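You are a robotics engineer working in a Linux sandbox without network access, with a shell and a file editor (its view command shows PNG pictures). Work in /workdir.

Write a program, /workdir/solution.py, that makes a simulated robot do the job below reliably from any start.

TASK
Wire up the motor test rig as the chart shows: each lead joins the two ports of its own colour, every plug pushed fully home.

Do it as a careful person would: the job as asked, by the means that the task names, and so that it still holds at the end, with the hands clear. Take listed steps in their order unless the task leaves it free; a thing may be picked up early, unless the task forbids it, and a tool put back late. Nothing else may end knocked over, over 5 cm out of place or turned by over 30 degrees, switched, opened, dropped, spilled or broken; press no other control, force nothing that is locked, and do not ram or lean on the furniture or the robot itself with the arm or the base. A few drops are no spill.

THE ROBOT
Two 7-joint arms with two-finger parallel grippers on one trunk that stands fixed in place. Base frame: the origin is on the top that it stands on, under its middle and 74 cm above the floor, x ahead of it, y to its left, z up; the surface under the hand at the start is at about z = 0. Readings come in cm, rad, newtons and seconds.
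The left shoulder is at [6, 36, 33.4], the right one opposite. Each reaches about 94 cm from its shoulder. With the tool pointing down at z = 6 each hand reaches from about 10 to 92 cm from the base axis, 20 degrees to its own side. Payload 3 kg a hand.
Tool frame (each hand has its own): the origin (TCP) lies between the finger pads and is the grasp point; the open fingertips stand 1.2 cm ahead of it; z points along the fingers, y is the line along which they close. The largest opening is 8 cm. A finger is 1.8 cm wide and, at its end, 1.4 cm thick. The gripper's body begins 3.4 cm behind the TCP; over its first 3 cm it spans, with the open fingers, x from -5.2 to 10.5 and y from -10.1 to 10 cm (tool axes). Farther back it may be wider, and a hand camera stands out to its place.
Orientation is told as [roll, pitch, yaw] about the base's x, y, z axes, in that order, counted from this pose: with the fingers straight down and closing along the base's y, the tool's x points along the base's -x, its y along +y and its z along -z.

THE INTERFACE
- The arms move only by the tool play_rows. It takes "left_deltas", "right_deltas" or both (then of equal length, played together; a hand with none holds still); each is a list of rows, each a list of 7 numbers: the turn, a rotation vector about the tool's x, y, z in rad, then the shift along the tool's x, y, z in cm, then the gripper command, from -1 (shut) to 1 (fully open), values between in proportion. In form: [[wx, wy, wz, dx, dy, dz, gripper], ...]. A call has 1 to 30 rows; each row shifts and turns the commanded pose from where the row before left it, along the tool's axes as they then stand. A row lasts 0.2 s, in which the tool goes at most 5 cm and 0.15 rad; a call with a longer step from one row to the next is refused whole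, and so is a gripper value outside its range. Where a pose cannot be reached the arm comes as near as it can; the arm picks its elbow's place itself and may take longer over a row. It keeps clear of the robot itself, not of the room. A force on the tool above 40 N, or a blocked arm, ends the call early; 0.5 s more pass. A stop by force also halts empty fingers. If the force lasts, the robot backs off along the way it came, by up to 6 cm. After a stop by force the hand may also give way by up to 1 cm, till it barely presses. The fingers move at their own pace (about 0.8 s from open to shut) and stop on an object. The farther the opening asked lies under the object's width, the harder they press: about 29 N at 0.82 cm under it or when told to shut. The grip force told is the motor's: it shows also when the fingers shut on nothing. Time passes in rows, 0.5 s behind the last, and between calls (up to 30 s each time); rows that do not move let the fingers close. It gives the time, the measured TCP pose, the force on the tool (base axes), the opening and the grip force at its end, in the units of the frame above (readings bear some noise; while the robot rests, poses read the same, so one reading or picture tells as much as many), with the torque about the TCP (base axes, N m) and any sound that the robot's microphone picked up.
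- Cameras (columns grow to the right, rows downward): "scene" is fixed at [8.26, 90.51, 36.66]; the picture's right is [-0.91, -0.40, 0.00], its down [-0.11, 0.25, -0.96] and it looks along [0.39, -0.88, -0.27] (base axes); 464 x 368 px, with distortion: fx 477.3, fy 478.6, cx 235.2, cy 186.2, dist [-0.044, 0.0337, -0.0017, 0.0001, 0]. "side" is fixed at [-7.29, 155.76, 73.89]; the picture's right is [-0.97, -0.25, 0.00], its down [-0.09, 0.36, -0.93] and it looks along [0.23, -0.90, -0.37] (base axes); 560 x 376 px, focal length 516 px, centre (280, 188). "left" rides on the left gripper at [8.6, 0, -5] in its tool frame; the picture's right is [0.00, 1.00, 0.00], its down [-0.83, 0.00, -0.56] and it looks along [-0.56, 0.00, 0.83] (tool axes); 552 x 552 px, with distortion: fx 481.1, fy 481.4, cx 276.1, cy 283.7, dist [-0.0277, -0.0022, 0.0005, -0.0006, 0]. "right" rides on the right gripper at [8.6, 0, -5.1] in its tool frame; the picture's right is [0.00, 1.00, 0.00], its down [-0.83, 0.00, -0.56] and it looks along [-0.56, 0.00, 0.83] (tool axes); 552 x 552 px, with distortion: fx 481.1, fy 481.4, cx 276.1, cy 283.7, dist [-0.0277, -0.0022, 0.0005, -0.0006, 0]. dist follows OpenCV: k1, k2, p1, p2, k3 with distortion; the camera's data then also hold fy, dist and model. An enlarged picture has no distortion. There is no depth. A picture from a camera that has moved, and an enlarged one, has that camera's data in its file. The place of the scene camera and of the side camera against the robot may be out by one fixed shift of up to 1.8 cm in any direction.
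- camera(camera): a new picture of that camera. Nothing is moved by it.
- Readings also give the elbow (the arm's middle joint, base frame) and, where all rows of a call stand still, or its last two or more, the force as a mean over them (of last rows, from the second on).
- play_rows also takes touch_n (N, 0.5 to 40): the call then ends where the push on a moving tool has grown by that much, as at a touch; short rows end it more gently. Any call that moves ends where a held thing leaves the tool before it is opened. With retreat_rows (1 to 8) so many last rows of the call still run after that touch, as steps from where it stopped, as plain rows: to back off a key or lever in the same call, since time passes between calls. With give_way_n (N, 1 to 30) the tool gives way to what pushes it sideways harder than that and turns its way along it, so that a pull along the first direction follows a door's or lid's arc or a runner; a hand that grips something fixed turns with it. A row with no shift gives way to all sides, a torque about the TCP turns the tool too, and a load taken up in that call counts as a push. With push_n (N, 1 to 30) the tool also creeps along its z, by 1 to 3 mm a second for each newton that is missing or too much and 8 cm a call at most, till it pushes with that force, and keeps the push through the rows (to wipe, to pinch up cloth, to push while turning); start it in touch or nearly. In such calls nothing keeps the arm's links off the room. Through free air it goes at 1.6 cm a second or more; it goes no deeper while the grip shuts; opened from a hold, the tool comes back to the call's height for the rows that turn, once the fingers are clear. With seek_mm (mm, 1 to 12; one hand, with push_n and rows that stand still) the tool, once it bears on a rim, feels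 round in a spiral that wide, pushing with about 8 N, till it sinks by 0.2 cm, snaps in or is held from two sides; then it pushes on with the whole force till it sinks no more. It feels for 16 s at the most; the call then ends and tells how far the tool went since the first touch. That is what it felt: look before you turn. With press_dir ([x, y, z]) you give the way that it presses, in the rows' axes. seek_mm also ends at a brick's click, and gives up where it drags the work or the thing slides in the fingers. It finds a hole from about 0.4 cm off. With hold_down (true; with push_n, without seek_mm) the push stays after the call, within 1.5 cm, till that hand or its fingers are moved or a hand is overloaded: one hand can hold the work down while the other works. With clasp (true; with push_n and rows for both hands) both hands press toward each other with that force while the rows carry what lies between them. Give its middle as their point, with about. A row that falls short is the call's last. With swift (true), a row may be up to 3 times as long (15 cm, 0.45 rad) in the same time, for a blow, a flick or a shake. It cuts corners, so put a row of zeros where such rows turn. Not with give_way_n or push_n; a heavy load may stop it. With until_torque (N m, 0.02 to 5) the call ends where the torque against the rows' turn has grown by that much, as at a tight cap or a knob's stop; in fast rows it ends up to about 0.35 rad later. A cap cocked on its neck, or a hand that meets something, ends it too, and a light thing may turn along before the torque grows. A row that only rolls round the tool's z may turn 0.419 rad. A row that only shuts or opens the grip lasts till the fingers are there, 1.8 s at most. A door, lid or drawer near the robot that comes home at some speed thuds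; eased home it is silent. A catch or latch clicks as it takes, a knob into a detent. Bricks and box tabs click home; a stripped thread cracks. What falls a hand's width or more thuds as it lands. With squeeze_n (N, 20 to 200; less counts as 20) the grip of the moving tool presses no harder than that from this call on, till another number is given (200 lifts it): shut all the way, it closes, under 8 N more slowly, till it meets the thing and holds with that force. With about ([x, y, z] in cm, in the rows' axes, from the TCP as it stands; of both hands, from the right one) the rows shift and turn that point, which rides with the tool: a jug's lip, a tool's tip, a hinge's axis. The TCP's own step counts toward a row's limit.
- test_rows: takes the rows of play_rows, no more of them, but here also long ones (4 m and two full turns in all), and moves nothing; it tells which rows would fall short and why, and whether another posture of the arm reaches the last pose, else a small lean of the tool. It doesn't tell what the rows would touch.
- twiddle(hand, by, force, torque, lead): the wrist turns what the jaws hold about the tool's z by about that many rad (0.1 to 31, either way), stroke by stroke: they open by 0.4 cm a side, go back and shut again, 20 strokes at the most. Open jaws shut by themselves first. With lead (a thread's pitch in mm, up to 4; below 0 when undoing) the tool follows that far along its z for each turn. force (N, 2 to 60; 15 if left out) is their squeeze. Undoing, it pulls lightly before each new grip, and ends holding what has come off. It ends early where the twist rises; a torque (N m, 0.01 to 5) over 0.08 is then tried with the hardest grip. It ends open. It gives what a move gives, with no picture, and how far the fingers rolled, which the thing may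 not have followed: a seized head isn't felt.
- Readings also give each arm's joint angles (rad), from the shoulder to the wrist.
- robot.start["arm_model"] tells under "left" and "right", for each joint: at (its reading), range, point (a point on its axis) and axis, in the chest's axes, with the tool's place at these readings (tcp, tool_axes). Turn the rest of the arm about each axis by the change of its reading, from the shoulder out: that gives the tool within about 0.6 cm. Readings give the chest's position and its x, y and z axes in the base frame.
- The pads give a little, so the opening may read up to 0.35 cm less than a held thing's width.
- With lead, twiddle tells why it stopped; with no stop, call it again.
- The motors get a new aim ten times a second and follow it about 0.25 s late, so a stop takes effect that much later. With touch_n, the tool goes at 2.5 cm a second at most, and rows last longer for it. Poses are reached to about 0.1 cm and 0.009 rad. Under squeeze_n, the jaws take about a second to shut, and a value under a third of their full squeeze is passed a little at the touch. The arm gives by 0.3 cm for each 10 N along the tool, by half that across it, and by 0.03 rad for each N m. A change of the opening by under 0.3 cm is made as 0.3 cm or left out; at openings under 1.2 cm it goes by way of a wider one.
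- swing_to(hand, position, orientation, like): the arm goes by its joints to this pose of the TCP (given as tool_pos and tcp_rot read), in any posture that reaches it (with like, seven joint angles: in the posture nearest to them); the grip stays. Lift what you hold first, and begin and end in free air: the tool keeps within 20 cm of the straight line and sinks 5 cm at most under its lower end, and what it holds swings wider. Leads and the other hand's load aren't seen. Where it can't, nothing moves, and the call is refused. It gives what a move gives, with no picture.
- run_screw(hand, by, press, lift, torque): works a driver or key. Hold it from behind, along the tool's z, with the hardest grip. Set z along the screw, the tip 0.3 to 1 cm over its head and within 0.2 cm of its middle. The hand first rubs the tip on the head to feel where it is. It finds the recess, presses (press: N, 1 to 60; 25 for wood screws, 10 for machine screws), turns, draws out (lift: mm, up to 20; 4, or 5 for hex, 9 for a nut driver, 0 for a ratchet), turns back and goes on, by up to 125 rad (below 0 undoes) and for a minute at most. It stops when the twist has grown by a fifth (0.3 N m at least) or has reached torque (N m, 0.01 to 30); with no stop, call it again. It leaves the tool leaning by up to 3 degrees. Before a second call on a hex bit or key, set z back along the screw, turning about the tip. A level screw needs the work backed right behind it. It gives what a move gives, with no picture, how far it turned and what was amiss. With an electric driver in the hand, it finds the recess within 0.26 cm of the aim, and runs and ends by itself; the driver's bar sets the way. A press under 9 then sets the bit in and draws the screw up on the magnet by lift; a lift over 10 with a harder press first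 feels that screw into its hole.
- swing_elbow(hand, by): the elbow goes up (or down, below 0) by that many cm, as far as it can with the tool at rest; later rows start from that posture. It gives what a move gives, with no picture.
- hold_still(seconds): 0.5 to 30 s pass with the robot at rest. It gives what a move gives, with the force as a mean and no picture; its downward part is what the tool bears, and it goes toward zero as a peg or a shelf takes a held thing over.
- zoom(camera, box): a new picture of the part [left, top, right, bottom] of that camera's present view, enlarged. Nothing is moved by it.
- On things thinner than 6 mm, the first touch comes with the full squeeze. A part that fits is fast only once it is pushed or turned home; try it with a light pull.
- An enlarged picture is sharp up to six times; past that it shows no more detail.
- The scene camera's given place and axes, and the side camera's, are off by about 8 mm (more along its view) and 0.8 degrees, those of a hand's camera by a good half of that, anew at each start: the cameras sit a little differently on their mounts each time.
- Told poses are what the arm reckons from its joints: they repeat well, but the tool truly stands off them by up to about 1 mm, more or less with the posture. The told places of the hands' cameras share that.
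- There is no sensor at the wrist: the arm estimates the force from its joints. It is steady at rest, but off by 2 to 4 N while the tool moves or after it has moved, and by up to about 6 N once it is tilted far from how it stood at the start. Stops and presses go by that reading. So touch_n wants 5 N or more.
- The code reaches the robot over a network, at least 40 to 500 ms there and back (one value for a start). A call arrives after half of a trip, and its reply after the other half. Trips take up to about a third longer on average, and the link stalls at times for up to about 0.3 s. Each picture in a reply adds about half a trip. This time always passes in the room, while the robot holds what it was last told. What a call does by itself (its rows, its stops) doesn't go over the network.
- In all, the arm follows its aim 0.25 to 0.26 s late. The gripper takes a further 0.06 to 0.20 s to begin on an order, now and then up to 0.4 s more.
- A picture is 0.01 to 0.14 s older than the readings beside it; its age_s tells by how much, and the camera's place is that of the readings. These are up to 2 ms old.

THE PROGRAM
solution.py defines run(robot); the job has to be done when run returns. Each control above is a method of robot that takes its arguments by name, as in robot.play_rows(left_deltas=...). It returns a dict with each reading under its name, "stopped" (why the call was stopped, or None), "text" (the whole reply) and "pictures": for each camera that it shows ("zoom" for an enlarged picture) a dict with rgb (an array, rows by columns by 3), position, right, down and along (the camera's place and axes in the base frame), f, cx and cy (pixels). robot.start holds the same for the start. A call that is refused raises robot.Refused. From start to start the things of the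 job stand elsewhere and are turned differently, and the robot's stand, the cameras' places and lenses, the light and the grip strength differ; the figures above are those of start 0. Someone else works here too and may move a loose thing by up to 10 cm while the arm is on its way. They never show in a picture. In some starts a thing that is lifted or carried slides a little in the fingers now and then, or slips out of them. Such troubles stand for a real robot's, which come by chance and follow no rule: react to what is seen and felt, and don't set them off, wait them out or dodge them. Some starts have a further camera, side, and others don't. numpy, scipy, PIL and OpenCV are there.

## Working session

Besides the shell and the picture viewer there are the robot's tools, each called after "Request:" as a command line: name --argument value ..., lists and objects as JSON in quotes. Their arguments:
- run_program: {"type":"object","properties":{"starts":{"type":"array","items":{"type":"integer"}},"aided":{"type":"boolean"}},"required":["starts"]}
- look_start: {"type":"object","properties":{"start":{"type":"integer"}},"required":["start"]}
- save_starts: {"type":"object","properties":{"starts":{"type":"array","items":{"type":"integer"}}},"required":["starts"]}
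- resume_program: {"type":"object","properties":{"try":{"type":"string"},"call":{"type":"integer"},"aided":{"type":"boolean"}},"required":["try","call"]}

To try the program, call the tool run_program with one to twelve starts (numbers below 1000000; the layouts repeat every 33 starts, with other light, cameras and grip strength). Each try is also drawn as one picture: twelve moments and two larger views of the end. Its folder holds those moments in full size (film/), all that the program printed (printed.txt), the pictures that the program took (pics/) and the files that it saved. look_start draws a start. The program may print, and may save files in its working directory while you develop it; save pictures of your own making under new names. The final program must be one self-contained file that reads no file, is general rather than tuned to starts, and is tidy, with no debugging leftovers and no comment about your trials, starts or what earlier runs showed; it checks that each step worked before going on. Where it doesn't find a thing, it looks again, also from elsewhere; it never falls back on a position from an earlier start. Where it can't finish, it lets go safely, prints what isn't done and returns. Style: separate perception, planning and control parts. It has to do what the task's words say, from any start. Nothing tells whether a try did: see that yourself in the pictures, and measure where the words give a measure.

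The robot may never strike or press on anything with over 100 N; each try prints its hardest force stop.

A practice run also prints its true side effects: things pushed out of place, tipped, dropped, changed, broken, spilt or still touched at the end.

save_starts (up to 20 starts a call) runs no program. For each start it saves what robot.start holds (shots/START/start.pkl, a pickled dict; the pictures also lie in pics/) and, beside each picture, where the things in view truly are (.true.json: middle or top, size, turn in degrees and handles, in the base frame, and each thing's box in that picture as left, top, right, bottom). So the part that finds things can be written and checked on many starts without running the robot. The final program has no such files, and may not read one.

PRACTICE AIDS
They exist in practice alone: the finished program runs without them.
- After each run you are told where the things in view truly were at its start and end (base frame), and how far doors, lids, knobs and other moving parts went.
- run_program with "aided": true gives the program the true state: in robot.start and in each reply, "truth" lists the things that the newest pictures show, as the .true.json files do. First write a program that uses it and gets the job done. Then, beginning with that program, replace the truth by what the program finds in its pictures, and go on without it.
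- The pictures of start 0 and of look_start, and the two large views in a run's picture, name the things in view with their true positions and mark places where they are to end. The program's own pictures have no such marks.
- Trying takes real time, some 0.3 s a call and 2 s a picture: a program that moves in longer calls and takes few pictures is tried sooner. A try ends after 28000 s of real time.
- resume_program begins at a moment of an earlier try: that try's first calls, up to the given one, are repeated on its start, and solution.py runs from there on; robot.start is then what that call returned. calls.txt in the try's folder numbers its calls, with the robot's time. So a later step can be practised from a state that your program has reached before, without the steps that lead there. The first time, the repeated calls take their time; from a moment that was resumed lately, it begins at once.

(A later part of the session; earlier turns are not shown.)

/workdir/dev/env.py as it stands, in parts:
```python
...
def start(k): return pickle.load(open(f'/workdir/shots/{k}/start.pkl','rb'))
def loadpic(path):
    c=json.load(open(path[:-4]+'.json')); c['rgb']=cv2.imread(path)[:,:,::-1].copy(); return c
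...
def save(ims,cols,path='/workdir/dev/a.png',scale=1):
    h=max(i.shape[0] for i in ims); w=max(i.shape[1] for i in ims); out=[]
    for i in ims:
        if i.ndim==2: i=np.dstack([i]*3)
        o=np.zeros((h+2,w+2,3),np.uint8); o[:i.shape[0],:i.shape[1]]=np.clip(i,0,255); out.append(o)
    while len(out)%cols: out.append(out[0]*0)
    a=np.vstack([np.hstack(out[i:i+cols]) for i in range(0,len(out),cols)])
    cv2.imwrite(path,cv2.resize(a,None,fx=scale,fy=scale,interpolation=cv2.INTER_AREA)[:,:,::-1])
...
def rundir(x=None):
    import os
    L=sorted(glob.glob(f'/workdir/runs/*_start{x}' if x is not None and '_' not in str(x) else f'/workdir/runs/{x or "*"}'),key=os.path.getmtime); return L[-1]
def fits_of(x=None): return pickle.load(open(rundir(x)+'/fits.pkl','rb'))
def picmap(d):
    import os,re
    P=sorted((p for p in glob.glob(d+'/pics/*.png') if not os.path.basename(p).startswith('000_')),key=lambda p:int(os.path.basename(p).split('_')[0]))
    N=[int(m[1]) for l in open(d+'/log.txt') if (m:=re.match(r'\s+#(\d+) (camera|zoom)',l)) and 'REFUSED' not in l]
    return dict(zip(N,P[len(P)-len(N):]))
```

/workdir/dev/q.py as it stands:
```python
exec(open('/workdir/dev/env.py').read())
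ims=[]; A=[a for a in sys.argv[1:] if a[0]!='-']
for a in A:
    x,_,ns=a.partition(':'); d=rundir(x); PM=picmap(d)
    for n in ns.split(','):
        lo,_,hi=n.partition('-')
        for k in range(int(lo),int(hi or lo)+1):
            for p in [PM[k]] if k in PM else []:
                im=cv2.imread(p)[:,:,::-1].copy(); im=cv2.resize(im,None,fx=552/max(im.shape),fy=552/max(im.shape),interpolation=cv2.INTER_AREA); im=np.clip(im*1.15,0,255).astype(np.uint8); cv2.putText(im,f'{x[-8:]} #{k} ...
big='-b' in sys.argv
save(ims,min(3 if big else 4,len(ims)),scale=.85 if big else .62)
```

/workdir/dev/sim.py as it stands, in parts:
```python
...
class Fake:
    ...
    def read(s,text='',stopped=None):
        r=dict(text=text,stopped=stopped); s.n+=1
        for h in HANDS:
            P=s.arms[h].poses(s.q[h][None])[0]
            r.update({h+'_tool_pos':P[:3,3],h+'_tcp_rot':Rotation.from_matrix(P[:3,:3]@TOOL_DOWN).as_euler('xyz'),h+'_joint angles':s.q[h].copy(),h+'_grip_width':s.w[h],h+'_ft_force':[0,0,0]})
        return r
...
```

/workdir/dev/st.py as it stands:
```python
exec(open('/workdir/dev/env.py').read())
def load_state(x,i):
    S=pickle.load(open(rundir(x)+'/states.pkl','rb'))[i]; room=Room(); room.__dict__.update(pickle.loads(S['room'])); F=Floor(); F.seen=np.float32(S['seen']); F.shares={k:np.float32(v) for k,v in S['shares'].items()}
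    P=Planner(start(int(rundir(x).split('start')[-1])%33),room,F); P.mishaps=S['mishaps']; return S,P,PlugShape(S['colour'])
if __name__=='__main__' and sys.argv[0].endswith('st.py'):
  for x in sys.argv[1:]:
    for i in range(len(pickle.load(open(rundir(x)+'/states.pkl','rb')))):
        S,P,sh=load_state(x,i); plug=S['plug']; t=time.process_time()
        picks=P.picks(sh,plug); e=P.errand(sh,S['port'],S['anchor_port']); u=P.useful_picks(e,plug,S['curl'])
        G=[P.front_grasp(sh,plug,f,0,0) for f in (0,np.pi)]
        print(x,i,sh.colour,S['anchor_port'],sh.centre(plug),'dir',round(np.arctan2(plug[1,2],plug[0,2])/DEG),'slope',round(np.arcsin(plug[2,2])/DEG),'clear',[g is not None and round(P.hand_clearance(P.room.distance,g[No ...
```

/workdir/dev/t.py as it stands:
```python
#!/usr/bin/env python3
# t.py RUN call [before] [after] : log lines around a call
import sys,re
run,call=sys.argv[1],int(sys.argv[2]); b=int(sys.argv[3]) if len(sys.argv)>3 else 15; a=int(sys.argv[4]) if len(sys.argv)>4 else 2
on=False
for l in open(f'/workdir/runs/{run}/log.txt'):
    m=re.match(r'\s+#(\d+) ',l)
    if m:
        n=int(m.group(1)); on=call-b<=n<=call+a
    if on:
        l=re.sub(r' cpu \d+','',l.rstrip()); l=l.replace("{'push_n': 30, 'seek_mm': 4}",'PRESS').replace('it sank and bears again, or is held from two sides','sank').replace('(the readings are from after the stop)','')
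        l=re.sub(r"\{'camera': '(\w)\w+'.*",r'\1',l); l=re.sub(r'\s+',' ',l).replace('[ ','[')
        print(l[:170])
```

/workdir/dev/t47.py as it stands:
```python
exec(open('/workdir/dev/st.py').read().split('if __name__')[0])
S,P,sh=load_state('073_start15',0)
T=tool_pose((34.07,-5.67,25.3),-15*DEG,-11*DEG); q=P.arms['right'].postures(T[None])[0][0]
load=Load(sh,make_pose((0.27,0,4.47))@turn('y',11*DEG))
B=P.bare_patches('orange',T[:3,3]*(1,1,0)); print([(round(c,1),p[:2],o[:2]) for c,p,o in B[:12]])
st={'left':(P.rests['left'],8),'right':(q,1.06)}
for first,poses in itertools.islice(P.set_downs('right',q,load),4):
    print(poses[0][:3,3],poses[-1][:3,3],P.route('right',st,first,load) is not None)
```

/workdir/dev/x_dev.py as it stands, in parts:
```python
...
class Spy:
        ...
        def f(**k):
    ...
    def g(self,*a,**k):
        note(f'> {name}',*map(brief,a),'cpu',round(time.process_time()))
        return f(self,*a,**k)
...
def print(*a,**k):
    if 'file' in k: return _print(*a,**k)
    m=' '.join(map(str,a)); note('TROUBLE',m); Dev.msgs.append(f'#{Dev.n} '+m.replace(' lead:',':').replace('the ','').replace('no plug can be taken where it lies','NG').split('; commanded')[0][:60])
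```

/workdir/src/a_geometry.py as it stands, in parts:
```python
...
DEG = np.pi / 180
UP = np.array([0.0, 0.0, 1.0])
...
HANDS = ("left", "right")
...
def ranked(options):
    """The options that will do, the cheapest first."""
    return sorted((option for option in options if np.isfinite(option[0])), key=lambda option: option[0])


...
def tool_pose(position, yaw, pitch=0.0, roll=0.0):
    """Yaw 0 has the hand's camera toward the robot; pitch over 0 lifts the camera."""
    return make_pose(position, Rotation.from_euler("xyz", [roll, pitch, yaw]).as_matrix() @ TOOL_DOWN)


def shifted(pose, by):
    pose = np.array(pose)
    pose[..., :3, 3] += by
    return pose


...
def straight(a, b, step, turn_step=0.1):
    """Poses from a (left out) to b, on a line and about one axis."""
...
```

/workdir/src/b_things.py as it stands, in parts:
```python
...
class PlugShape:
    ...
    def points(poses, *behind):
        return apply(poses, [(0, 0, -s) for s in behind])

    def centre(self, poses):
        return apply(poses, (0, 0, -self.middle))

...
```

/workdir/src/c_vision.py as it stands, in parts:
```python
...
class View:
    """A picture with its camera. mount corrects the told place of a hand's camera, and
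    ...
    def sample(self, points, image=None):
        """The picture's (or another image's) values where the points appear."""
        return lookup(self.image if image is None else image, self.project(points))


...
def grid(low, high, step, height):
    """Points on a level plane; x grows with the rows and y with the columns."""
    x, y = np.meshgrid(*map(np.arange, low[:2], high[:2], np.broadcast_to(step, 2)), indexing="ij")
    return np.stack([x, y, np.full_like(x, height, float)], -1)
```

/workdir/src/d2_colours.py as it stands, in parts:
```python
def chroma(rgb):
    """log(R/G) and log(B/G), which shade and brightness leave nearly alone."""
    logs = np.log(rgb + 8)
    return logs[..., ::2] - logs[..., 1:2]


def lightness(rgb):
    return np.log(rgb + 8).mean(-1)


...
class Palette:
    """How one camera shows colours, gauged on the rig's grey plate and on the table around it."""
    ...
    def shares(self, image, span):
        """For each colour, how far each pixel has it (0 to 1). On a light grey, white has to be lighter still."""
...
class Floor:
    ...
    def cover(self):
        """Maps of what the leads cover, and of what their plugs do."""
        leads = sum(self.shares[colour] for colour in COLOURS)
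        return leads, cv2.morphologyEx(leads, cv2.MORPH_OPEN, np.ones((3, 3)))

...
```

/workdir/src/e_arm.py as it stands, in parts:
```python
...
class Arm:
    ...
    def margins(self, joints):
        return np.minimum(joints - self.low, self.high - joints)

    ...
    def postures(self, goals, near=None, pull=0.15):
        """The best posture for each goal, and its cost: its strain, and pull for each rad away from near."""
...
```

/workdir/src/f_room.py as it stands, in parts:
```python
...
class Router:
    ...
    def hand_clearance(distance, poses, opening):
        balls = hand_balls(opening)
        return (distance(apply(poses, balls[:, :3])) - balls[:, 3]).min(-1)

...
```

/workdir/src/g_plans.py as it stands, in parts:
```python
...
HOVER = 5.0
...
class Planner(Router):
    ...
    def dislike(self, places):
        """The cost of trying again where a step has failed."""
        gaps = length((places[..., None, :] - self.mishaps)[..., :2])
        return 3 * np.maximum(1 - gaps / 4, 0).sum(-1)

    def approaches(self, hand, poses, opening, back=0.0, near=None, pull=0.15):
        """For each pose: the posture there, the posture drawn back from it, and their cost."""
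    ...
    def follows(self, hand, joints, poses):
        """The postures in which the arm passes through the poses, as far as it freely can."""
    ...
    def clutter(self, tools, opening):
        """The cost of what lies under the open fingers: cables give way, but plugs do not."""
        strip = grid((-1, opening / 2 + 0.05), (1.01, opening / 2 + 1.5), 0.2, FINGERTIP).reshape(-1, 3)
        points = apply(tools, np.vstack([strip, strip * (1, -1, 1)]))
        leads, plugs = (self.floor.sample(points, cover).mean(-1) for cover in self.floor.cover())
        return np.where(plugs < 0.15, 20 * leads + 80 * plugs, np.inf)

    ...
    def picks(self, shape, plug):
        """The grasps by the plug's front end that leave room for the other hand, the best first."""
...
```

```bash
cd /workdir && cat >> dev/t47.py <<'E'
hand='right'
for _,place,out in B[:6]:
    height=4.97
    poses = np.array([tool_pose(height * UP, yaw) for yaw in np.arange(0, 360, 30) * DEG])
    poses = shifted(poses, place - load.shape.centre(poses @ load.hold) * (1, 1, 0))
    low, _, cost = P.approaches(hand, poses, 6, HOVER, q, .2)
    print(place,cost)
    for _, posture, pose in ranked(zip(cost, low, poses))[:3]:
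        way = [shifted(pose, 25 * UP - 16 * out), shifted(pose, 2 * UP - out), pose]
        backward = np.concatenate([straight(way[2], way[1], 4), straight(way[1], way[0], 4)])
        Q=P.follows(hand, posture, backward); print('  ',len(Q),len(backward),P.arms[hand].margins(Q[-1:]) if len(Q) else '')
E
python3 dev/t47.py | tail -n +2 | cut -c1-170; cat src/e_arm.py | sed -n 1,128p
```

```text
[ 30. -18.   0.] [inf inf inf inf inf inf inf inf inf inf inf inf]
[ 26. -18.   0.] [inf inf inf inf inf inf inf inf inf inf inf inf]
[ 22. -18.   0.] [inf inf inf inf inf inf inf inf inf inf inf inf]
[ 38. -22.   0.] [1.21 1.31 1.44 1.52 1.51 1.62 1.74 1.97  inf  inf 1.07 1.14]
   0 8 
   0 8 
   0 8 
[ 22. -14.   0.] [inf inf inf inf inf inf inf inf inf inf inf inf]
[ 26. -22.   0.] [inf inf inf inf inf inf inf inf inf inf inf inf]


# =============================================================================
# Planning: the arms, the room, and ways through it
# =============================================================================

def finger_balls(opening):
    """The fingers as balls (x, y, z, radius) in the tool frame."""
    y = opening / 2
    return np.array([ball for s in (-1, 1) for ball in (
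        *[(x, s * (y + d), 0.85, 0.36) for x in (-0.56, 0.56) for d in (0.35, 1.05)],
        (0, s * (y + 0.8), -0.3, 0.95), (0, s * (y + 1.3), -2.2, 1.3))])


FINGER_BALLS = len(finger_balls(0))
PALM_BALLS = np.array([*[(x, y, -4.2, 0.8) for x in (-1.25, 1.25) for y in np.linspace(-9.4, 9.4, 11)],
                       *[(0, y, -7.2, 3.1) for y in np.linspace(-7.2, 7.2, 7)],
                       *[(x, y, -9.0, 1.0) for x in (-1.6, 1.6) for y in (-9.3, 9.3)],
                       *[(-4.4, y, z, 0.85) for y in (-1.2, 1.2) for z in (-6.3, -8.5)],
                       (9.0, 0, -5.7, 1.8), (7.0, 0, -7.6, 0.8), (5.5, 0, -9.0, 0.8),
                       (0, 6.5, -13.5, 2.8), (0, 0, -13.0, 4.8), (0, 0, -18.0, 5.0), (0, 0, -23.5, 5.5)])


def hand_balls(opening):
    return np.vstack([finger_balls(opening), PALM_BALLS])


def ball_gap(centres, radii, other_centres, other_radii, fingers=True):
    """The least gap between the balls of two hands or arms, with or without that between their fingers."""
    squares = ((centres ** 2).sum(-1)[:, :, None] + (other_centres ** 2).sum(-1)[:, None]
               - 2 * centres @ other_centres.swapaxes(1, 2))
    gaps = np.sqrt(np.maximum(squares, 0)) - radii[:, None] - other_radii
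    if not fingers:
        gaps[:, :FINGER_BALLS, :FINGER_BALLS] = np.inf
    return gaps.min((1, 2))


class Arm:
    """Kinematics of one arm, for many postures at once."""

    def __init__(self, start, hand):
        model = start["arm_model"][hand]
        chest = make_pose(start["chest position"], np.array(start["chest axes"]).T)
        self.side = 1 if hand == "left" else -1
        self.at = np.array(model["at"])
        self.points = apply(chest, model["point"])
        self.axes = unit(np.array(model["axis"]) @ chest[:3, :3].T)
        self.tool = chest @ make_pose(model["tcp"], Rotation.from_matrix(np.array(model["tool_axes"]).T).as_matrix())
        self.low, self.high = np.array(model["range"]).T
        self.skew = np.array([np.cross(np.eye(3), axis) for axis in self.axes])

    def frames(self, joints):
        """The tool's poses, and a point on each joint's axis with that axis."""
        change = (joints - self.at)[..., None, None]
        turns = np.eye(3) + np.sin(change) * self.skew + (1 - np.cos(change)) * (self.skew @ self.skew)
        axes, shift = np.tile(np.eye(3), (len(joints), 1, 1)), np.zeros((len(joints), 3))
        points, lines = [], []
        for i in range(7):
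            points.append(axes @ self.points[i] + shift)
            lines.append(axes @ self.axes[i])
            axes = axes @ turns[:, i]
            shift = points[-1] - axes @ self.points[i]
        poses = np.tile(np.eye(4), (len(joints), 1, 1))
        poses[:, :3, :3], poses[:, :3, 3] = axes @ self.tool[:3, :3], axes @ self.tool[:3, 3] + shift
        return poses, np.stack(points, 1), np.stack(lines, 1)

    def poses(self, joints):
        return self.frames(joints)[0]

    def margins(self, joints):
        return np.minimum(joints - self.low, self.high - joints)

    def step(self, joints, goals, ease=0.0, damping=1e-4, turning=1.0):
        """One least-squares step toward the goals; ease moves the elbow toward a restful posture."""
        poses, points, lines = self.frames(joints)
        jacobian = np.concatenate([np.cross(lines, poses[:, None, :3, 3] - points) / 100, turning * lines], 2)
        spin = Rotation.from_matrix(goals[..., :3, :3] @ poses[:, :3, :3].transpose(0, 2, 1)).as_rotvec()
        error = np.concatenate([(goals[..., :3, 3] - poses[:, :3, 3]) / 100, turning * spin], 1)
        wish = np.maximum(0.55 - (joints - self.low), 0) - np.maximum(0.55 - (self.high - joints), 0)
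        wish[:, 2] -= 0.12 * joints[:, 2]
        elbow = points[:, 3]
        outward = self.side * np.cross(lines[:, :3], elbow[:, None] - points[:, :3])[..., 1]
        wish[:, :3] += 0.003 * outward * (np.clip(self.side * elbow[:, 1:2], 20, 36) - self.side * elbow[:, 1:2])
        wish *= ease
        need = error - (wish[:, None] @ jacobian)[:, 0]
        gram = jacobian.transpose(0, 2, 1) @ jacobian + damping * np.eye(6)
        move = wish + (jacobian @ np.linalg.solve(gram, need[..., None]))[..., 0]
        return joints + move / np.maximum(1, np.abs(move).max(1, keepdims=True) / 0.6), length(error)

    def follow(self, joints, goals):
        """The postures that the arm takes by itself on a short way to the goals."""
        for _ in range(4):
            joints, error = self.step(joints, goals)
        return joints, error < 3e-3

    def strain(self, joints):
        """How awkward postures are; infinite where they will not do."""
        margins = self.margins(joints)
        elbow = self.frames(joints)[1][:, 3]
        cost = (np.maximum(1 - margins / 0.5, 0) ** 2).sum(1) + 0.2 * joints[:, 2] ** 2
        fit = (margins > [0.2, 0.2, 0.2, 0.07, 0.25, 0.27, 0.27]).all(1)
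        return np.where(fit & (elbow[:, 2] > 42) & (np.abs(elbow[:, 1] * self.side - 26) < 13), cost, np.inf)

    def postures(self, goals, near=None, pull=0.15):
        """The best posture for each goal, and its cost: its strain, and pull for each rad away from near."""
        seeds = np.array([[0.5, 0.2, 0, 2.3, a, 0.8, b] for a in (-1.6, 0, 1.6) for b in (-2.8, -0.8, 1.2)])
        joints, targets = np.tile(seeds, (len(goals), 1)), np.repeat(goals, len(seeds), 0)
        for i in range(26):
            joints, error = self.step(joints, targets, ease=0.7 * (i < 22), damping=2e-3 if i < 18 else 1e-4)
            joints = np.clip(joints, self.low, self.high)
        cost = np.where(error < 2e-3, self.strain(joints), np.inf).reshape(len(goals), -1)
        joints = joints.reshape(len(goals), -1, 7)
        if near is not None:
            cost = cost + pull * length(joints - near[..., None, :])
        return joints[np.arange(len(goals)), cost.argmin(1)], cost.min(1)

    def balls(self, joints, opening):
        """Centres and radii of balls that fill the arm, the hand first."""
        poses, points, lines = self.frames(joints)
        hand = hand_balls(opening)
        shoulder, upper, elbow, wrist = (points[:, i] for i in (0, 2, 3, 4))
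        along, across = -self.side * lines[:, 4], lines[:, 5]
        links = [(wrist, 5.5), (wrist + 8 * across, 5.5), (wrist - 9 * along + 8 * across, 4.0),
                 (wrist - 17 * along + 6 * across, 4.5), (wrist - 25 * along + across, 6.0),
                 (wrist - 33 * along, 6.5), (elbow - 5 * lines[:, 3], 6.5), (elbow + 5 * lines[:, 3], 6.5),
                 (0.25 * shoulder + 0.75 * upper, 7.0)]
        centres = np.concatenate([apply(poses, hand[:, :3]), np.stack([c for c, _ in links], 1)], 1)
        return centres, np.r_[hand[:, 3], [r for _, r in links]]
```

```bash
cd /workdir && for a in "1 596" "13 374" "13 466" "13 676" "4 987" "6 859" "13 1004"; do set -- $a; echo "== $a"; python3 dev/t.py 073_start$1 $2 3 0 | grep -v "SNAP\|> recover" | cut -c1-200; done
```

```text
== 1 596
 #593 t976 play r [39.88 22.86 2.76] [0 -1 85] w 1.97 F [0. 0. -0.]
 #594 t978 play r [39.87 22.75 1.27] [0 0 85] w 1.97 F [1. 1. -0.] {'touch_n': 12}
 #595 t979 play r [39.88 22.75 1.29] [0 0 85] w 1.03 F [1. 1. 0.]
 #596 t981 play r [39.83 22.71 12.97] [0 0 85] w 0.0 F [-0. 3. -2.] the held thing left the tool
TROUBLE red lead: the right hand did not get there (stopped in row 8 (right hand): the held thing left the tool; the commanded pose is now the measured one)
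== 13 374
 #371 t715 play l [20.92 -18.2 2.7 ] [0 0 -77] w 1.96 F [1. 0. -0.]
 #372 t717 play l [20.88 -18.15 1.36] [0 0 -78] w 1.96 F [0. 0. -1.] {'touch_n': 12}
 #373 t718 play l [20.9 -18.15 1.37] [0 0 -78] w 1.04 F [0. 0. -1.]
 #374 t721 play l [20.93 -18.11 13.33] [0 0 -78] w 0.0 F [-1. 0. -0.] the held thing left the tool
TROUBLE orange lead: the left hand did not get there (stopped in row 9 (left hand): the held thing left the tool; the commanded pose is now the measured one)
== 13 466
 #463 t890 play l [26.76 -14.1 2.96] [8 -3 2] w 2.04 F [0. -0. 0.]
 #464 t892 play l [26.85 -13.86 1.62] [8 -3 2] w 2.04 F [0. 0. 1.] {'touch_n': 12}
 #465 t893 play l [26.85 -13.85 1.61] [8 -3 2] w 1.04 F [0. 0. 1.]
 #466 t895 play l [27.51 -12.49 7.48] [8 -3 2] w 0.0 F [-1. -0. 1.] the held thing left the tool
TROUBLE orange lead: the left hand did not get there (stopped in row 5 (left hand): the held thing left the tool; the commanded pose is now the measured one)
== 13 676
 #673 t1271 play r [27.12 10.66 14.12] [14 41 -106] w 4.0 F [-2. -3. 3.] {'touch_n': 12}
 #674 t1272 play r [27.13 10.67 13.98] [13 41 -105] w 1.04 F [-3. -3. 1.]
 #675 t1274 play l [28.9 12.31 13.05] [-20 -36 -131] w 3.0 F [1. 0. -3.]
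 #676 t1275 play l [29.83 12.68 14.33] [-20 -36 -131] w 3.0 F [1. 1. -2.] the force on the tool passed its limit at 40 N 
TROUBLE white lead: the left hand did not get there (stopped in row 2 (right hand): the force on the tool passed its limit at 40 N ; the commanded pose is now the measure
== 4 987
 #984 t1699 play l [38.29 24.56 11.09] [17 -7 -78] w 1.03 F [1. -0. 1.]
 #985 swing_to REFUSED it found no way there; nothing moved
 #986 t1706 play l [43.29 21.3 12.01] [26 15 -86] w 1.03 F [1. -1. 1.]
 #987 t1709 play l [40.22 23.38 11.7 ] [12 26 -92] w 1.03 F [1. -0. 0.] left hand out of reach, approached as far as the arm can: row 12 (row 12: joint 5, 6 at its end (1
TROUBLE black lead: the left hand did not get there (out of reach)
== 6 859
 #856 t1562 play l [36.15 17.59 13.94] [-13 13 139] w 1.04 F [1. 1. -2.]
 #857 swing_to REFUSED it found no way there; nothing moved
 #858 t1568 play l [47.13 18.6 19.57] [-22 17 156] w 1.04 F [1. 0. -2.] left hand out of reach, approached as far as the arm can: row 27 (row 27: joint 5, 6 at its end (1
 #859 t1568 play l [47.12 18.71 19.65] [-22 17 156] w 1.04 F [1. -0. -2.] left hand out of reach, approached as far as the arm can: row 1 (row 1: joint 5, 6 at its end (1
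TROUBLE black lead: the left hand did not get there (out of reach)
== 13 1004
 #1001 swing_to REFUSED it found no way there; nothing moved
 #1002 t1886 play l [44.57 16.37 10.76] [24 5 -87] w 1.0 F [0. 1. -0.]
 #1003 t1892 play l [42.64 20.44 10.9 ] [8 13 -89] w 1.0 F [0. 0. 1.] left hand out of reach, approached as far as the arm can: row 24 (row 24: joint 5, 6 at its end (1 i
 #1004 t1893 play l [41.7 20.42 10.75] [6 10 -91] w 1.0 F [-1. 0. 0.] left hand out of reach, approached as far as the arm can: row 3 (row 3: joint 5, 6 at its end (1 is 
TROUBLE black lead: the left hand did not get there (out of reach)
```

```bash
cd /workdir && cat dev/x_res.py; grep -c "swin" runs/073*/log.txt | tr '\n' ' '; grep -A1 "REFUSED" runs/073*/log.txt runs/061*/log.txt | grep -v "^--" | sed 's/runs.//; s/log.txt[-:] *//' | cut -c1-150; python3 - <<'E'
import pickle
s=pickle.load(open('/workdir/shots/0/start.pkl','rb')); print(s['arm_model']['left']['range'])
E
python3 dev/t.py 073_start13 676 8 0 | cut -c1-150; grep "#987 " runs/073_start4/log.txt; grep "#858 " runs/073_start6/log.txt
```

```text
MODEL={'left': {'at': [-0.16424, -0.19181, 0.00349, 2.44625, 0.00087, 0.88837, -0.16144], 'range': [[-2.86234, 2.86234], [-1.72788, 1.72788], [-2.86234, 2.86234], [0.10472, 3.03687], [-2.86234, 2.86234], [-0.57596, 3.12414], [-3.64774, 2.07694]], 'point': [[6.0, 36.0, 0.0], [6.0, 36.0, 0.0], [0.06, 35.01, 31.02], [8.05, 36.31, 32.6], [42.58, 41.93, 14.74], [42.58, 41.93, 14.74], [51.25, 43.34, 4.03]], 'axis': [[0.0, 0.0, -1.0], [-0.1635, 0.9865, 0.0], [0.1881, 0.0312, -0.9817], [-0.1602, 0.9871, 0.0007], [-0.7652, -0.1246, 0.6316], [-0.1608, 0.987, -0.0001], [0.0011, 0.0003, 1.0]], 'slides': [False, False, False, False, False, False, False], 'tcp': [51.24, 43.33, -5.97], 'tool_axes': [[-1.0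, 0.0, 0.0011], [0.0, 1.0, -0.0003], [-0.0011, -0.0003, -1.0]]}, 'right': {'at': [0.31119, -0.07278, 0.09826, 2.17747, 0.00855, 1.03515, 0.40352], 'range': [[-2.86234, 2.86234], [-1.72788, 1.72788], [-2.86234, 2.86234], [0.10472, 3.03687], [-2.86234, 2.86234], [-0.57596, 3.12414], [-3.64774, 2.07694]], 'point': [[6.0, -36.0, 0.0], [6.0, -36.0, 0.0], [3.81, -36.7, 31.52], [11.36, -33.43, 32.12], [45.57, -18.69, 19.66], [45.57, -18.69, 19.66], [53.67, -15.21, 8.98]], 'axis': [[0.0, 0.0, 1.0], [-0.3063, 0.9519, 0.0], [-0.0693, -0.0223, 0.9973], [-0.3979, 0.9174, -0.0071], [0.791, 0.3391, -0.5092], [-0.3939, 0.9192, 0.0003], [0.0012, 0.0008, -1.0]], 'slides': [False, False, False, False, False, False, False], 'tcp': [53.68, -15.2, -1.02], 'tool_axes': [[-1.0, -0.0013, -0.0012], [-0.0013, 1.0, 0.0008], [0.0012, 0.0008, -1.0]]}}
def resumed(robot):
    robot.start.setdefault('arm_model',MODEL); P=robot.start['pictures']=dict(robot.start.get('pictures') or {})
    for c in ('left','right'): P[c]=robot.camera(camera=c)['pictures'][c]
    for k,v in {'chest position': [0.01, 0.0, 33.41], 'chest axes': [[1.0, 0.0004, 0.0], [-0.0004, 1.0, 0.0], [0.0, 0.0, 1.0]]}.items(): robot.start.setdefault(k,v)
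    return robot
runs/073_start1/log.txt:346 runs/073_start13/log.txt:369 runs/073_start14/log.txt:278 runs/073_start15/log.txt:456 runs/073_start3/log.txt:275 runs/073_start4/log.txt:317 runs/073_start6/log.txt:505 runs/073_start9/log.txt:359 073_start1/#404 swing_to REFUSED it found no way there; nothing moved
073_start1/#405 t683 play r [ 34.25 -16.43   9.07] [ 40 -26  50] w 1.04 F [ 2.  2. -0.]   
073_start1/#935 swing_to REFUSED it found no way there; nothing moved
073_start1/#936 t1574 play l [37.6  21.05 11.94] [ 22  -2 -76] w 1.04 F [-1.  2.  0.]   
073_start13/#998 swing_to REFUSED it found no way there; nothing moved
073_start13/#999 t1878 play l [35.63 21.37  8.93] [ 12  -2 -86] w 1.0 F [ 1.  0. -0.]   
073_start13/#1001 swing_to REFUSED it found no way there; nothing moved
073_start13/#1002 t1886 play l [44.57 16.37 10.76] [ 24   5 -87] w 1.0 F [ 0.  1. -0.]   
073_start15/#116 swing_to REFUSED it found no way there; nothing moved
073_start15/#117 t196 play r [29.79 -2.21  9.95] [ 16 -34  49] w 1.06 F [ 2.  1. -2.]   
073_start15/#825 swing_to REFUSED it found no way there; nothing moved
073_start15/#826 t1365 play l [34.05  5.62 17.94] [-32  -6  41] w 1.02 F [-3.  0. -1.]   
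073_start3/#119 swing_to REFUSED it found no way there; nothing moved
073_start3/#120 t216 play r [37.68 -5.77 15.22] [ 18 -22  76] w 1.03 F [ 1. -0.  2.]   
073_start3/#672 swing_to REFUSED it found no way there; nothing moved
073_start3/#673 t1181 play l [19.01 -0.86 17.1 ] [ 0  0 80] w 7.99 F [2. 0. 2.]   
073_start3/#851 swing_to REFUSED it found no way there; nothing moved
073_start3/#852 t1507 play l [38.86 23.99 11.32] [  7  28 -90] w 0.97 F [1. 2. 1.]   
073_start4/#983 swing_to REFUSED it found no way there; nothing moved
073_start4/#984 t1699 play l [38.29 24.56 11.09] [ 17  -7 -78] w 1.03 F [ 1. -0.  1.]   
073_start4/#985 swing_to REFUSED it found no way there; nothing moved
073_start4/#986 t1706 play l [43.29 21.3  12.01] [ 26  15 -86] w 1.03 F [ 1. -1.  1.]   
073_start4/#994 swing_to REFUSED it found no way there; nothing moved
073_start4/#995 t1724 play l [41.04 22.66  8.36] [   5    5 -142] w 1.03 F [ 1.  1. -0.]   
073_start6/#695 swing_to REFUSED it found no way there; nothing moved
073_start6/#696 t1221 play l [30.69  5.07 14.27] [-22  32  48] w 1.04 F [ 2.  2. -0.]   
073_start6/#698 swing_to REFUSED it found no way there; nothing moved
073_start6/#699 t1228 play l [22.18 18.62  8.96] [ -7  36 -12] w 1.04 F [ 2. -0. -0.]   
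073_start6/#853 swing_to REFUSED it found no way there; nothing moved
073_start6/#854 t1556 play l [34.18 16.89 10.64] [-10  13 138] w 1.04 F [ 2. -1. -1.]   
073_start6/#855 swing_to REFUSED it found no way there; nothing moved
073_start6/#856 t1562 play l [36.15 17.59 13.94] [-13  13 139] w 1.04 F [ 1.  1. -2.]   
073_start6/#857 swing_to REFUSED it found no way there; nothing moved
073_start6/#858 t1568 play l [47.13 18.6  19.57] [-22  17 156] w 1.04 F [ 1.  0. -2.]   left hand out of reach, approached as far as the arm can: row 
073_start9/#793 swing_to REFUSED it found no way there; nothing moved
073_start9/#794 t1235 play l [42.47 27.09 16.19] [-17  13 116] w 1.03 F [0. 1. 0.]   
073_start9/#849 swing_to REFUSED it found no way there; nothing moved
073_start9/#850 t1328 play l [41.49 24.19 11.38] [  10   13 -116] w 1.03 F [ 1.  0. -1.]   
073_start9/#851 swing_to REFUSED it found no way there; nothing moved
073_start9/#852 t1335 play l [46.92 21.8  17.79] [  16   30 -102] w 1.03 F [1. 1. 0.]   
061_start15/#394 swing_to REFUSED it found no way there; nothing moved
061_start15/#395 t586 play r [32.9  -7.16 16.57] [ 18 -26  63] w 0.99 F [ 3.  2. -0.]   
061_start3/#161 swing_to REFUSED it found no way there; nothing moved
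061_start3/#162 t266 play l [27.36  3.44  9.54] [   0   -2 -112] w 1.03 F [0. 2. 0.]   
061_start3/#1289 swing_to REFUSED it found no way there; nothing moved
061_start3/#1290 t2236 play l [22.1  -5.95  9.  ] [  -8   39 -161] w 3.47 F [2. 3. 2.]   
061_start6/#53 swing_to REFUSED it found no way there; nothing moved
061_start6/#54 t88 play l [10.85 -7.39  6.23] [  0   0 170] w 3.55 F [ 1. -0.  0.]   
061_start6/#799 swing_to REFUSED it found no way there; nothing moved
061_start6/#800 t1322 play l [37.11 19.82 12.73] [-10  12 137] w 1.04 F [0. 1. 2.]   
061_start6/#801 swing_to REFUSED it found no way there; nothing moved
061_start6/#802 t1328 play l [36.43 17.6  15.15] [-23  19 158] w 1.04 F [ 1.  0. -1.]   
[[-2.86234, 2.86234], [-1.72788, 1.72788], [-2.86234, 2.86234], [0.10472, 3.03687], [-2.86234, 2.86234], [-0.57596, 3.12414], [-3.64774, 2.07694]]
 #668 t1262 swin r [45.36 -22.25 31.55] [70 5 -144] w 4.0 F [-3. -3. -2.]
 #669 t1265 swin r [32.68 0.41 20.36] [28 34 -100] w 4.0 F [-1. -1. -2.]
 #670 t1266 swin r [25.16 7.84 17.81] [13 41 -106] w 4.0 F [-1. -1. -2.]
 #671 zoom r
 fit 48 over white [-1.21 -0. 0.92] slope 12 moved [0.03 -0.02 0.17] [0.01 0. ] roll 0 fit 0.81
 #672 t1269 play r [26.56 9.93 15.03] [13 41 -106] w 4.0 F [0. -1. -2.]
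 #673 t1271 play r [27.12 10.66 14.12] [14 41 -106] w 4.0 F [-2. -3. 3.] {'touch_n': 12}
 #674 t1272 play r [27.13 10.67 13.98] [13 41 -105] w 1.04 F [-3. -3. 1.]
 #675 t1274 play l [28.9 12.31 13.05] [-20 -36 -131] w 3.0 F [1. 0. -3.]
 #676 t1275 play l [29.83 12.68 14.33] [-20 -36 -131] w 3.0 F [1. 1. -2.] the force on the tool passed its limit at 40 N 
TROUBLE white lead: the left hand did not get there (stopped in row 2 (right hand): the force on the tool passed its limit at 40 N ; the commanded pos
 SNAP recover
   #987 t1709 play l [40.22 23.38 11.7 ] [ 12  26 -92] w 1.03 F [ 1. -0.  0.]   left hand out of reach, approached as far as the arm can: row 12 (row 12: joint 5, 6 at its end (1 is at the shoulder); short by 0.4 cm and 0.035 rad)
   #858 t1568 play l [47.13 18.6  19.57] [-22  17 156] w 1.04 F [ 1.  0. -2.]   left hand out of reach, approached as far as the arm can: row 27 (row 27: joint 5, 6 at its end (1 is at the shoulder); short by 0.8 cm and 0.035 rad)
```

```bash
cd /workdir && python3 dev/t.py 073_start13 676 0 14 | cut -c1-150; python3 dev/q.py 073_start13:671,677-679
```

```text
 #676 t1275 play l [29.83 12.68 14.33] [-20 -36 -131] w 3.0 F [1. 1. -2.] the force on the tool passed its limit at 40 N 
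TROUBLE white lead: the left hand did not get there (stopped in row 2 (right hand): the force on the tool passed its limit at 40 N ; the commanded pos
 SNAP recover
 #677 camera r
 #678 camera l
 #679 zoom s
> recover
> set_down left
 #680 t1278 play l [31.17 13.13 15.91] [-20 -36 -131] w 3.0 F [0. -0. -1.]
 #681 t1279 play l [31.14 13.12 15.88] [-20 -36 -131] w 5.52 F [0. -0. -1.]
 #682 t1282 play l [36.77 14.92 22.84] [-20 -36 -131] w 5.52 F [0. 0. -1.]
 #683 t1284 play l [36.74 14.89 22.81] [-20 -36 -131] w 6.0 F [-0. 0. -1.]
 #684 t1286 swin l [36.98 37. 43.99] [0 0 -90] w 6.0 F [1. 1. -1.]
> set_down right
 #685 t1287 play r [27.5 9.34 14.12] [14 41 -105] w 1.04 F [-0. -1. -2.]
 #686 t1290 swin r [25.71 11.18 12.88] [-9 27 -164] w 1.04 F [0. -1. -1.]
 #687 t1292 swin r [22.21 9.49 9.78] [0 0 150] w 1.04 F [2. -2. -0.]
 #688 t1294 play r [20.85 10.97 3.79] [0 0 150] w 1.04 F [1. -1. -0.]
 #689 t1296 play r [20.86 10.95 3.79] [0 0 150] w 1.72 F [0. -1. -0.]
 #690 t1298 play r [20.86 10.92 6. ] [0 0 150] w 1.72 F [0. -1. -0.]
```

View /workdir/dev/a.png

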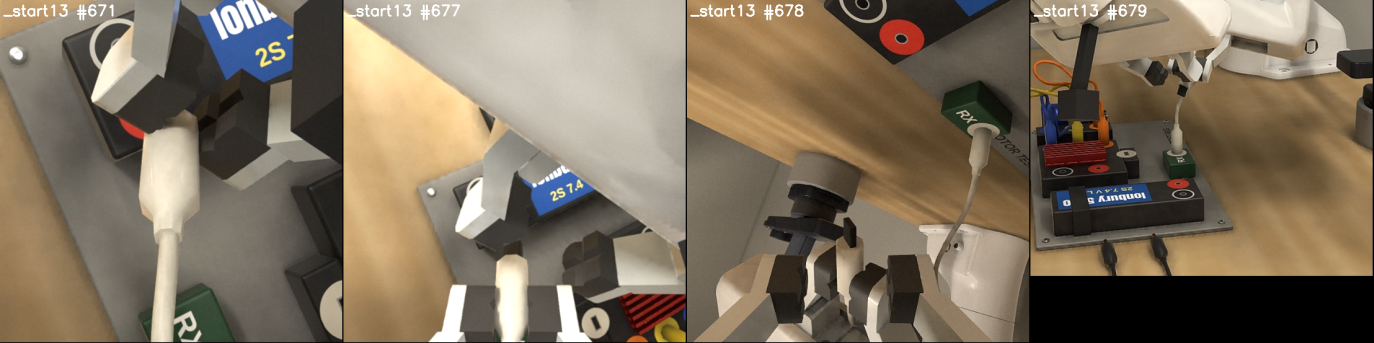

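```bash
cd /workdir && python3 dev/st.py 073_start3 073_start9 073_start13 073_start15 073_start6 | cut -c5-200; cat dev/ng.py | head -20
```

```text
start3 0 red 10 [19.95  4.94  1.32] dir 172 slope -31 clear [np.float64(0.1), np.float64(-0.1)] picks 0 useful [] 0s
start9 0 blue None [ 42.77 -21.77   0.54] dir 66 slope 0 clear [np.float64(0.1), np.float64(0.1)] picks 0 useful [] 0s
start9 1 blue None [ 45.15 -22.     0.52] dir 77 slope 1 clear [np.float64(0.1), np.float64(0.1)] picks 0 useful [] 0s
start9 2 blue None [ 42.78 -21.78   0.54] dir 66 slope 0 clear [np.float64(0.1), np.float64(0.1)] picks 0 useful [] 0s
start9 3 blue None [ 45.16 -22.02   0.53] dir 77 slope 1 clear [np.float64(0.1), np.float64(0.1)] picks 0 useful [] 0s
start9 4 red 10 [17.61  8.11  1.05] dir 154 slope -24 clear [np.float64(0.1), np.float64(0.1)] picks 0 useful [] 0s
start9 5 red 10 [20.38 16.79  1.16] dir 132 slope -25 clear [np.float64(-3.4), np.float64(-3.4)] picks 0 useful [] 0s
start13 0 blue 0 [ 35.46 -12.55   0.55] dir -174 slope 0 clear [False, False] picks 0 useful [] 0s
start13 1 blue 0 [ 38.69 -17.31   0.87] dir -74 slope -17 clear [np.float64(0.1), np.float64(0.1)] picks 0 useful [] 0s
start15 0 orange None [38.78 -2.05  1.37] dir -15 slope -17 clear [False, False] picks 0 useful [] 0s
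start15 1 orange None [38.73 -1.99  1.3 ] dir -14 slope -17 clear [False, False] picks 0 useful [] 0s
start15 2 orange None [38.72 -1.99  1.25] dir -14 slope -18 clear [False, False] picks 0 useful [] 0s
start15 3 white 9 [21.66 11.69  0.58] dir 175 slope 0 clear [np.float64(0.1), np.float64(0.1)] picks 0 useful [] 0s
start15 4 red 10 [29.27 24.96  0.85] dir 44 slope -13 clear [np.float64(0.1), np.float64(0.1)] picks 0 useful [] 0s
start15 5 orange None [38.25  8.29  4.12] dir -121 slope -34 clear [False, False] picks 0 useful [] 0s
start15 6 orange None [45.73 15.12  0.58] dir -20 slope -1 clear [np.float64(-0.7), np.float64(-4.3)] picks 0 useful [] 0s
start15 7 orange 2 [40.1  -7.35  4.48] dir 102 slope -34 clear [False, False] picks 0 useful [] 0s
start6 0 orange None [  2.93 -14.16   0.55] dir 104 slope 0 clear [np.float64(0.1), np.float64(-3.6)] picks 0 useful [] 0s
start6 1 orange None [  7.22 -13.11   0.55] dir 104 slope 0 clear [np.float64(0.1), np.float64(-2.7)] picks 0 useful [] 0s
start6 2 orange 2 [ 33.24 -17.06   0.93] dir -91 slope -18 clear [np.float64(-1.5), np.float64(-1.5)] picks 0 useful [] 0s
start6 3 white None [ 0.25 10.72  0.6 ] dir -107 slope 0 clear [np.float64(-1.9), np.float64(-6.9)] picks 0 useful [] 0s
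start6 4 white None [4.48 9.47 0.6 ] dir -107 slope 0 clear [np.float64(-2.4), np.float64(-6.1)] picks 0 useful [] 0s
start6 5 white None [4.5  9.49 0.6 ] dir -107 slope 0 clear [np.float64(-2.4), np.float64(-6.1)] picks 0 useful [] 0s
start6 6 white None [ 0.28 10.74  0.6 ] dir -107 slope 0 clear [np.float64(-1.8), np.float64(-6.9)] picks 0 useful [] 0s
start6 7 white None [ 0.25 10.73  0.6 ] dir -107 slope 0 clear [np.float64(-1.9), np.float64(-6.9)] picks 0 useful [] 0s
start6 8 white None [4.49 9.47 0.6 ] dir -107 slope 0 clear [np.float64(-2.4), np.float64(-6.1)] picks 0 useful [] 0s
start6 9 white None [4.49 9.49 0.6 ] dir -107 slope 0 clear [np.float64(-2.4), np.float64(-6.1)] picks 0 useful [] 0s
start6 10 white None [ 0.27 10.74  0.6 ] dir -107 slope 0 clear [np.float64(-1.8), np.float64(-6.9)] picks 0 useful [] 0s
start6 11 black None [36.79 19.43  0.57] dir -124 slope 0 clear [np.float64(-2.5), np.float64(-2.5)] picks 0 useful [] 0s
start6 12 black None [40.44 16.92  0.56] dir -127 slope 0 clear [False, False] picks 0 useful [] 0s
start6 13 black None [44.32 29.19  0.55] dir -69 slope 0 clear [np.float64(0.1), np.float64(0.1)] picks 0 useful [] 0s
start6 14 black None [41.5  28.59  0.57] dir -58 slope 0 clear [np.float64(0.1), np.float64(0.1)] picks 0 useful [] 0s
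start6 15 orange 2 [22.75 -7.27  1.04] dir -59 slope 1 clear [False, False] picks 0 useful [] 0s
start6 16 orange 2 [23.03 -7.77  1.05] dir -63 slope 1 clear [False, False] picks 0 useful [] 0s
start6 17 white None [4.48 9.5  0.6 ] dir -107 slope 0 clear [np.float64(-2.4), np.float64(-6.1)] picks 0 useful [] 0s
start6 18 white None [ 0.27 10.75  0.6 ] dir -107 slope 0 clear [np.float64(-1.8), np.float64(-6.8)] picks 0 useful [] 0s
start6 19 white None [ 0.27 10.71  0.6 ] dir -107 slope 0 clear [np.float64(-1.9), np.float64(-6.9)] picks 0 useful [] 0s
start6 20 white None [4.51 9.45 0.6 ] dir -107 slope 0 clear [np.float64(-2.5), np.float64(-6.1)] picks 0 useful [] 0s
start6 21 white None [4.49 9.5  0.6 ] dir -107 slope 0 clear [np.float64(-2.4), np.float64(-6.1)] picks 0 useful [] 0s
start6 22 white None [ 0.26 10.75  0.6 ] dir -107 slope 0 clear [np.float64(-1.8), np.float64(-6.9)] picks 0 useful [] 0s
start6 23 white None [ 0.27 10.73  0.6 ] dir -107 slope 0 clear [np.float64(-1.9), np.float64(-6.9)] picks 0 useful [] 0s
start6 24 white None [4.5  9.48 0.6 ] dir -107 slope 0 clear [np.float64(-2.4), np.float64(-6.1)] picks 0 useful [] 0s
exec(open('/workdir/dev/env.py').read())
import re
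ims=[]
for x in sys.argv[1:]:
    d=rundir(x); cam=None; last=''
    for l in open(d+'/log.txt'):
        m=re.match(r'\s+#(\d+) camera',l)
        if m: cam=int(m[1])
        if l.startswith('> choose_pick'): tag=l.split()[2]
        if 'fit' in l and ' rest ' in l: last=l; c=np.array(re.search(r'\[(.*?)\]',l)[1].split(),float)
        if l.startswith('TROUBLE') and ('no plug can' in l or 'no loose' in l):
            p=picmap(d)[cam]; pic=loadpic(p); v=View(pic); u=np.clip(v.project(c),140,412).astype(int)
            im=cv2.resize(pic['rgb'][u[1]-140:u[1]+140,u[0]-140:u[0]+140],(340,340)); im=np.clip(im*1.15,0,255).astype(np.uint8)
            q=(v.project(c)-u+140)*340/280; cv2.circle(im,q.astype(int).tolist(),25,(255,0,255),1)
            cv2.putText(im,f'{x[-2:]} #{cam} {tag}',(5,18),0,.55,(255,255,255),2); ims.append(im); print(x,cam,tag,c,re.search(r'slope \S+',last)[0])
save(ims,4)
```

```bash
cd /workdir && cat > dev/why.py <<'E'
exec(open('/workdir/dev/st.py').read().split('if __name__')[0])
ims=[]
for a in sys.argv[1:]:
    x,i=a.split(':'); S,P,sh=load_state(x,int(i)); plug=S['plug']; G=[]
    r=P.reachable; P.reachable=lambda g,o,*k:(G.extend(g),r(g,o,*k))[1]; picks=P.picks(sh,plug)
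    T=np.array([g[2] for g in G]).reshape(-1,4,4); n=len(T); s=f'{a} {sh.colour} grasps {n} picks {len(picks)}'
    if n:
        ok=P.dislike(T[:,:3,3])<4.5; s+=f' liked {ok.sum()}'; c=P.hand_clearance(P.room.distance,T,2)>0; s+=f' clear {c.sum()}'; k=np.isfinite(P.clutter(T,2)); s+=f' tidy {k.sum()}'
        for h in HANDS:
            q,cost=P.arms[h].postures(T); j,_,st=P.approaches(h,T,2,HOVER); s+=f' | {h} ik {np.isfinite(cost).sum()} appr {(np.isfinite(st)&c).sum()}'
    print(s)
    c=sh.centre(plug); pts=grid(c-8,c+8,.05,0); L,Q=P.floor.cover(); im=np.dstack([P.floor.sample(pts,m) for m in (Q,L,P.floor.shares[sh.colour])])*255
    for p in sh.points(plug,0,sh.pin,sh.shoulder): cv2.circle(im,((p-c+8)[1::-1]*20).astype(int).tolist(),4,(255,0,0),-1)
    ims.append(im[::-1,::-1])
save(ims,4)
E
python3 dev/why.py 073_start3:0 073_start9:4 073_start13:1 073_start15:3 073_start15:4 073_start6:13 073_start9:0 073_start9:2
```

```text
073_start3:0 red grasps 10 picks 0 liked 10 clear 7 tidy 10 | left ik 10 appr 0 | right ik 9 appr 0
073_start9:4 red grasps 9 picks 0 liked 9 clear 7 tidy 0 | left ik 9 appr 0 | right ik 9 appr 0
073_start13:1 blue grasps 10 picks 0 liked 10 clear 10 tidy 0 | left ik 9 appr 9 | right ik 10 appr 10
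073_start15:3 white grasps 15 picks 0 liked 0 clear 15 tidy 15 | left ik 15 appr 6 | right ik 14 appr 14
073_start15:4 red grasps 14 picks 0 liked 14 clear 14 tidy 0 | left ik 14 appr 7 | right ik 9 appr 9
073_start6:13 black grasps 15 picks 0 liked 15 clear 11 tidy 0 | left ik 15 appr 8 | right ik 1 appr 0
073_start9:0 blue grasps 15 picks 0 liked 15 clear 15 tidy 0 | left ik 10 appr 10 | right ik 15 appr 11
073_start9:2 blue grasps 15 picks 0 liked 15 clear 15 tidy 0 | left ik 11 appr 11 | right ik 15 appr 13
```

View /workdir/dev/a.png

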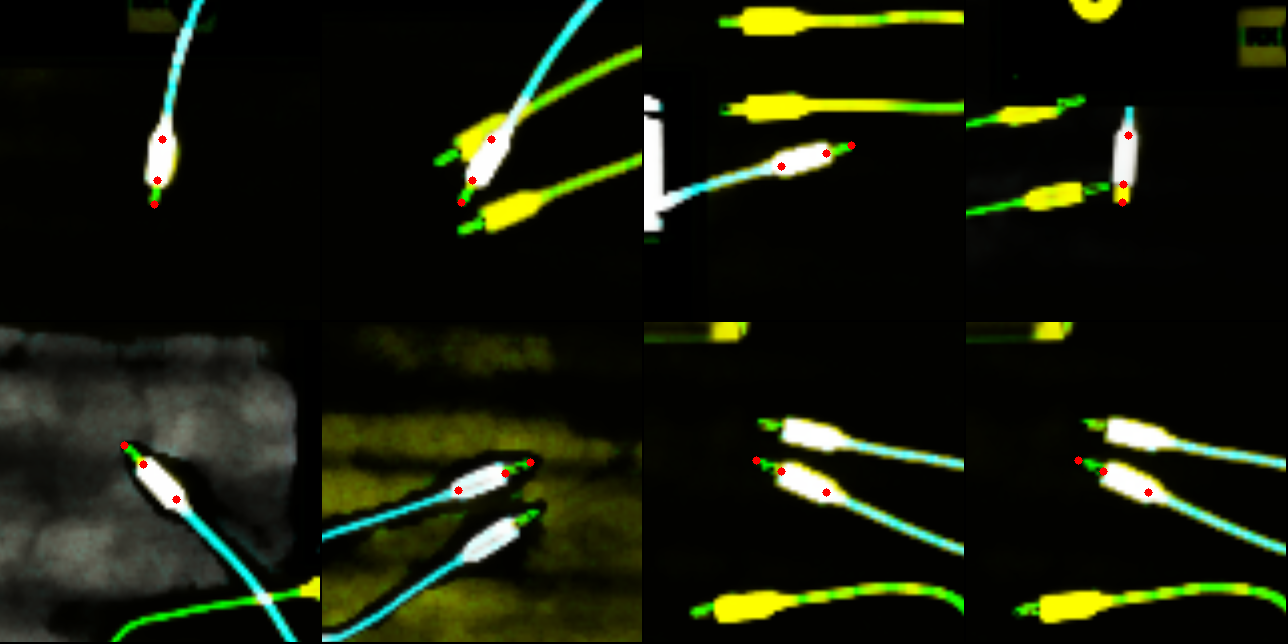

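```bash
cd /workdir && cat > dev/t48.py <<'E'
exec(open('/workdir/dev/env.py').read())
ims=[]
for x,n in (('073_start15',746),('073_start6',940),('073_start6',904)):
    d=rundir(x); pm=picmap(d); F=[f for f in fits_of(x) if f['n']<n and f['kind']=='rest'][-1]; v=F['views'][0]
    k=max(k for k in pm if k<v['n'] and 'zoom' not in pm[k]); pic=loadpic(pm[k]); P=Palette.__new__(Palette); P.__dict__.update(v['palette'])
    V=View(pic,palette=P); t=chroma(cv2.GaussianBlur(V.image,(0,0),2))-P.grey
    print(x,k,pm[k][-14:],'table',P.tints['table'],'level',round(P.level,2),'view median',np.median(t.reshape(-1,2),0),np.percentile(t[50:350,100:450].reshape(-1,2),(10,50,90),axis=0).ravel(),np.median(lightness(V.image)).round(2))
    ims+=[V.image,np.dstack([V.shares['red'],V.shares['orange'],V.shares['black']])*255]
save(ims,6,scale=.42)
E
python3 dev/t48.py
```

```text
073_start15 722 s/780_left.png table [ 0.13 -0.24] level 5.01 view median [ 0.11 -0.2 ] [-0.   -0.24  0.1  -0.19  0.14 -0.01] 5.19
073_start6 915 s/979_left.png table [ 0.13 -0.24] level 5.16 view median [ 0.1  -0.19] [ 0.   -0.23  0.1  -0.19  0.13 -0.02] 5.28
073_start6 882 s/945_left.png table [ 0.13 -0.24] level 5.16 view median [ 0.07 -0.17] [-0.   -0.23  0.08 -0.14  0.13 -0.  ] 5.21
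```

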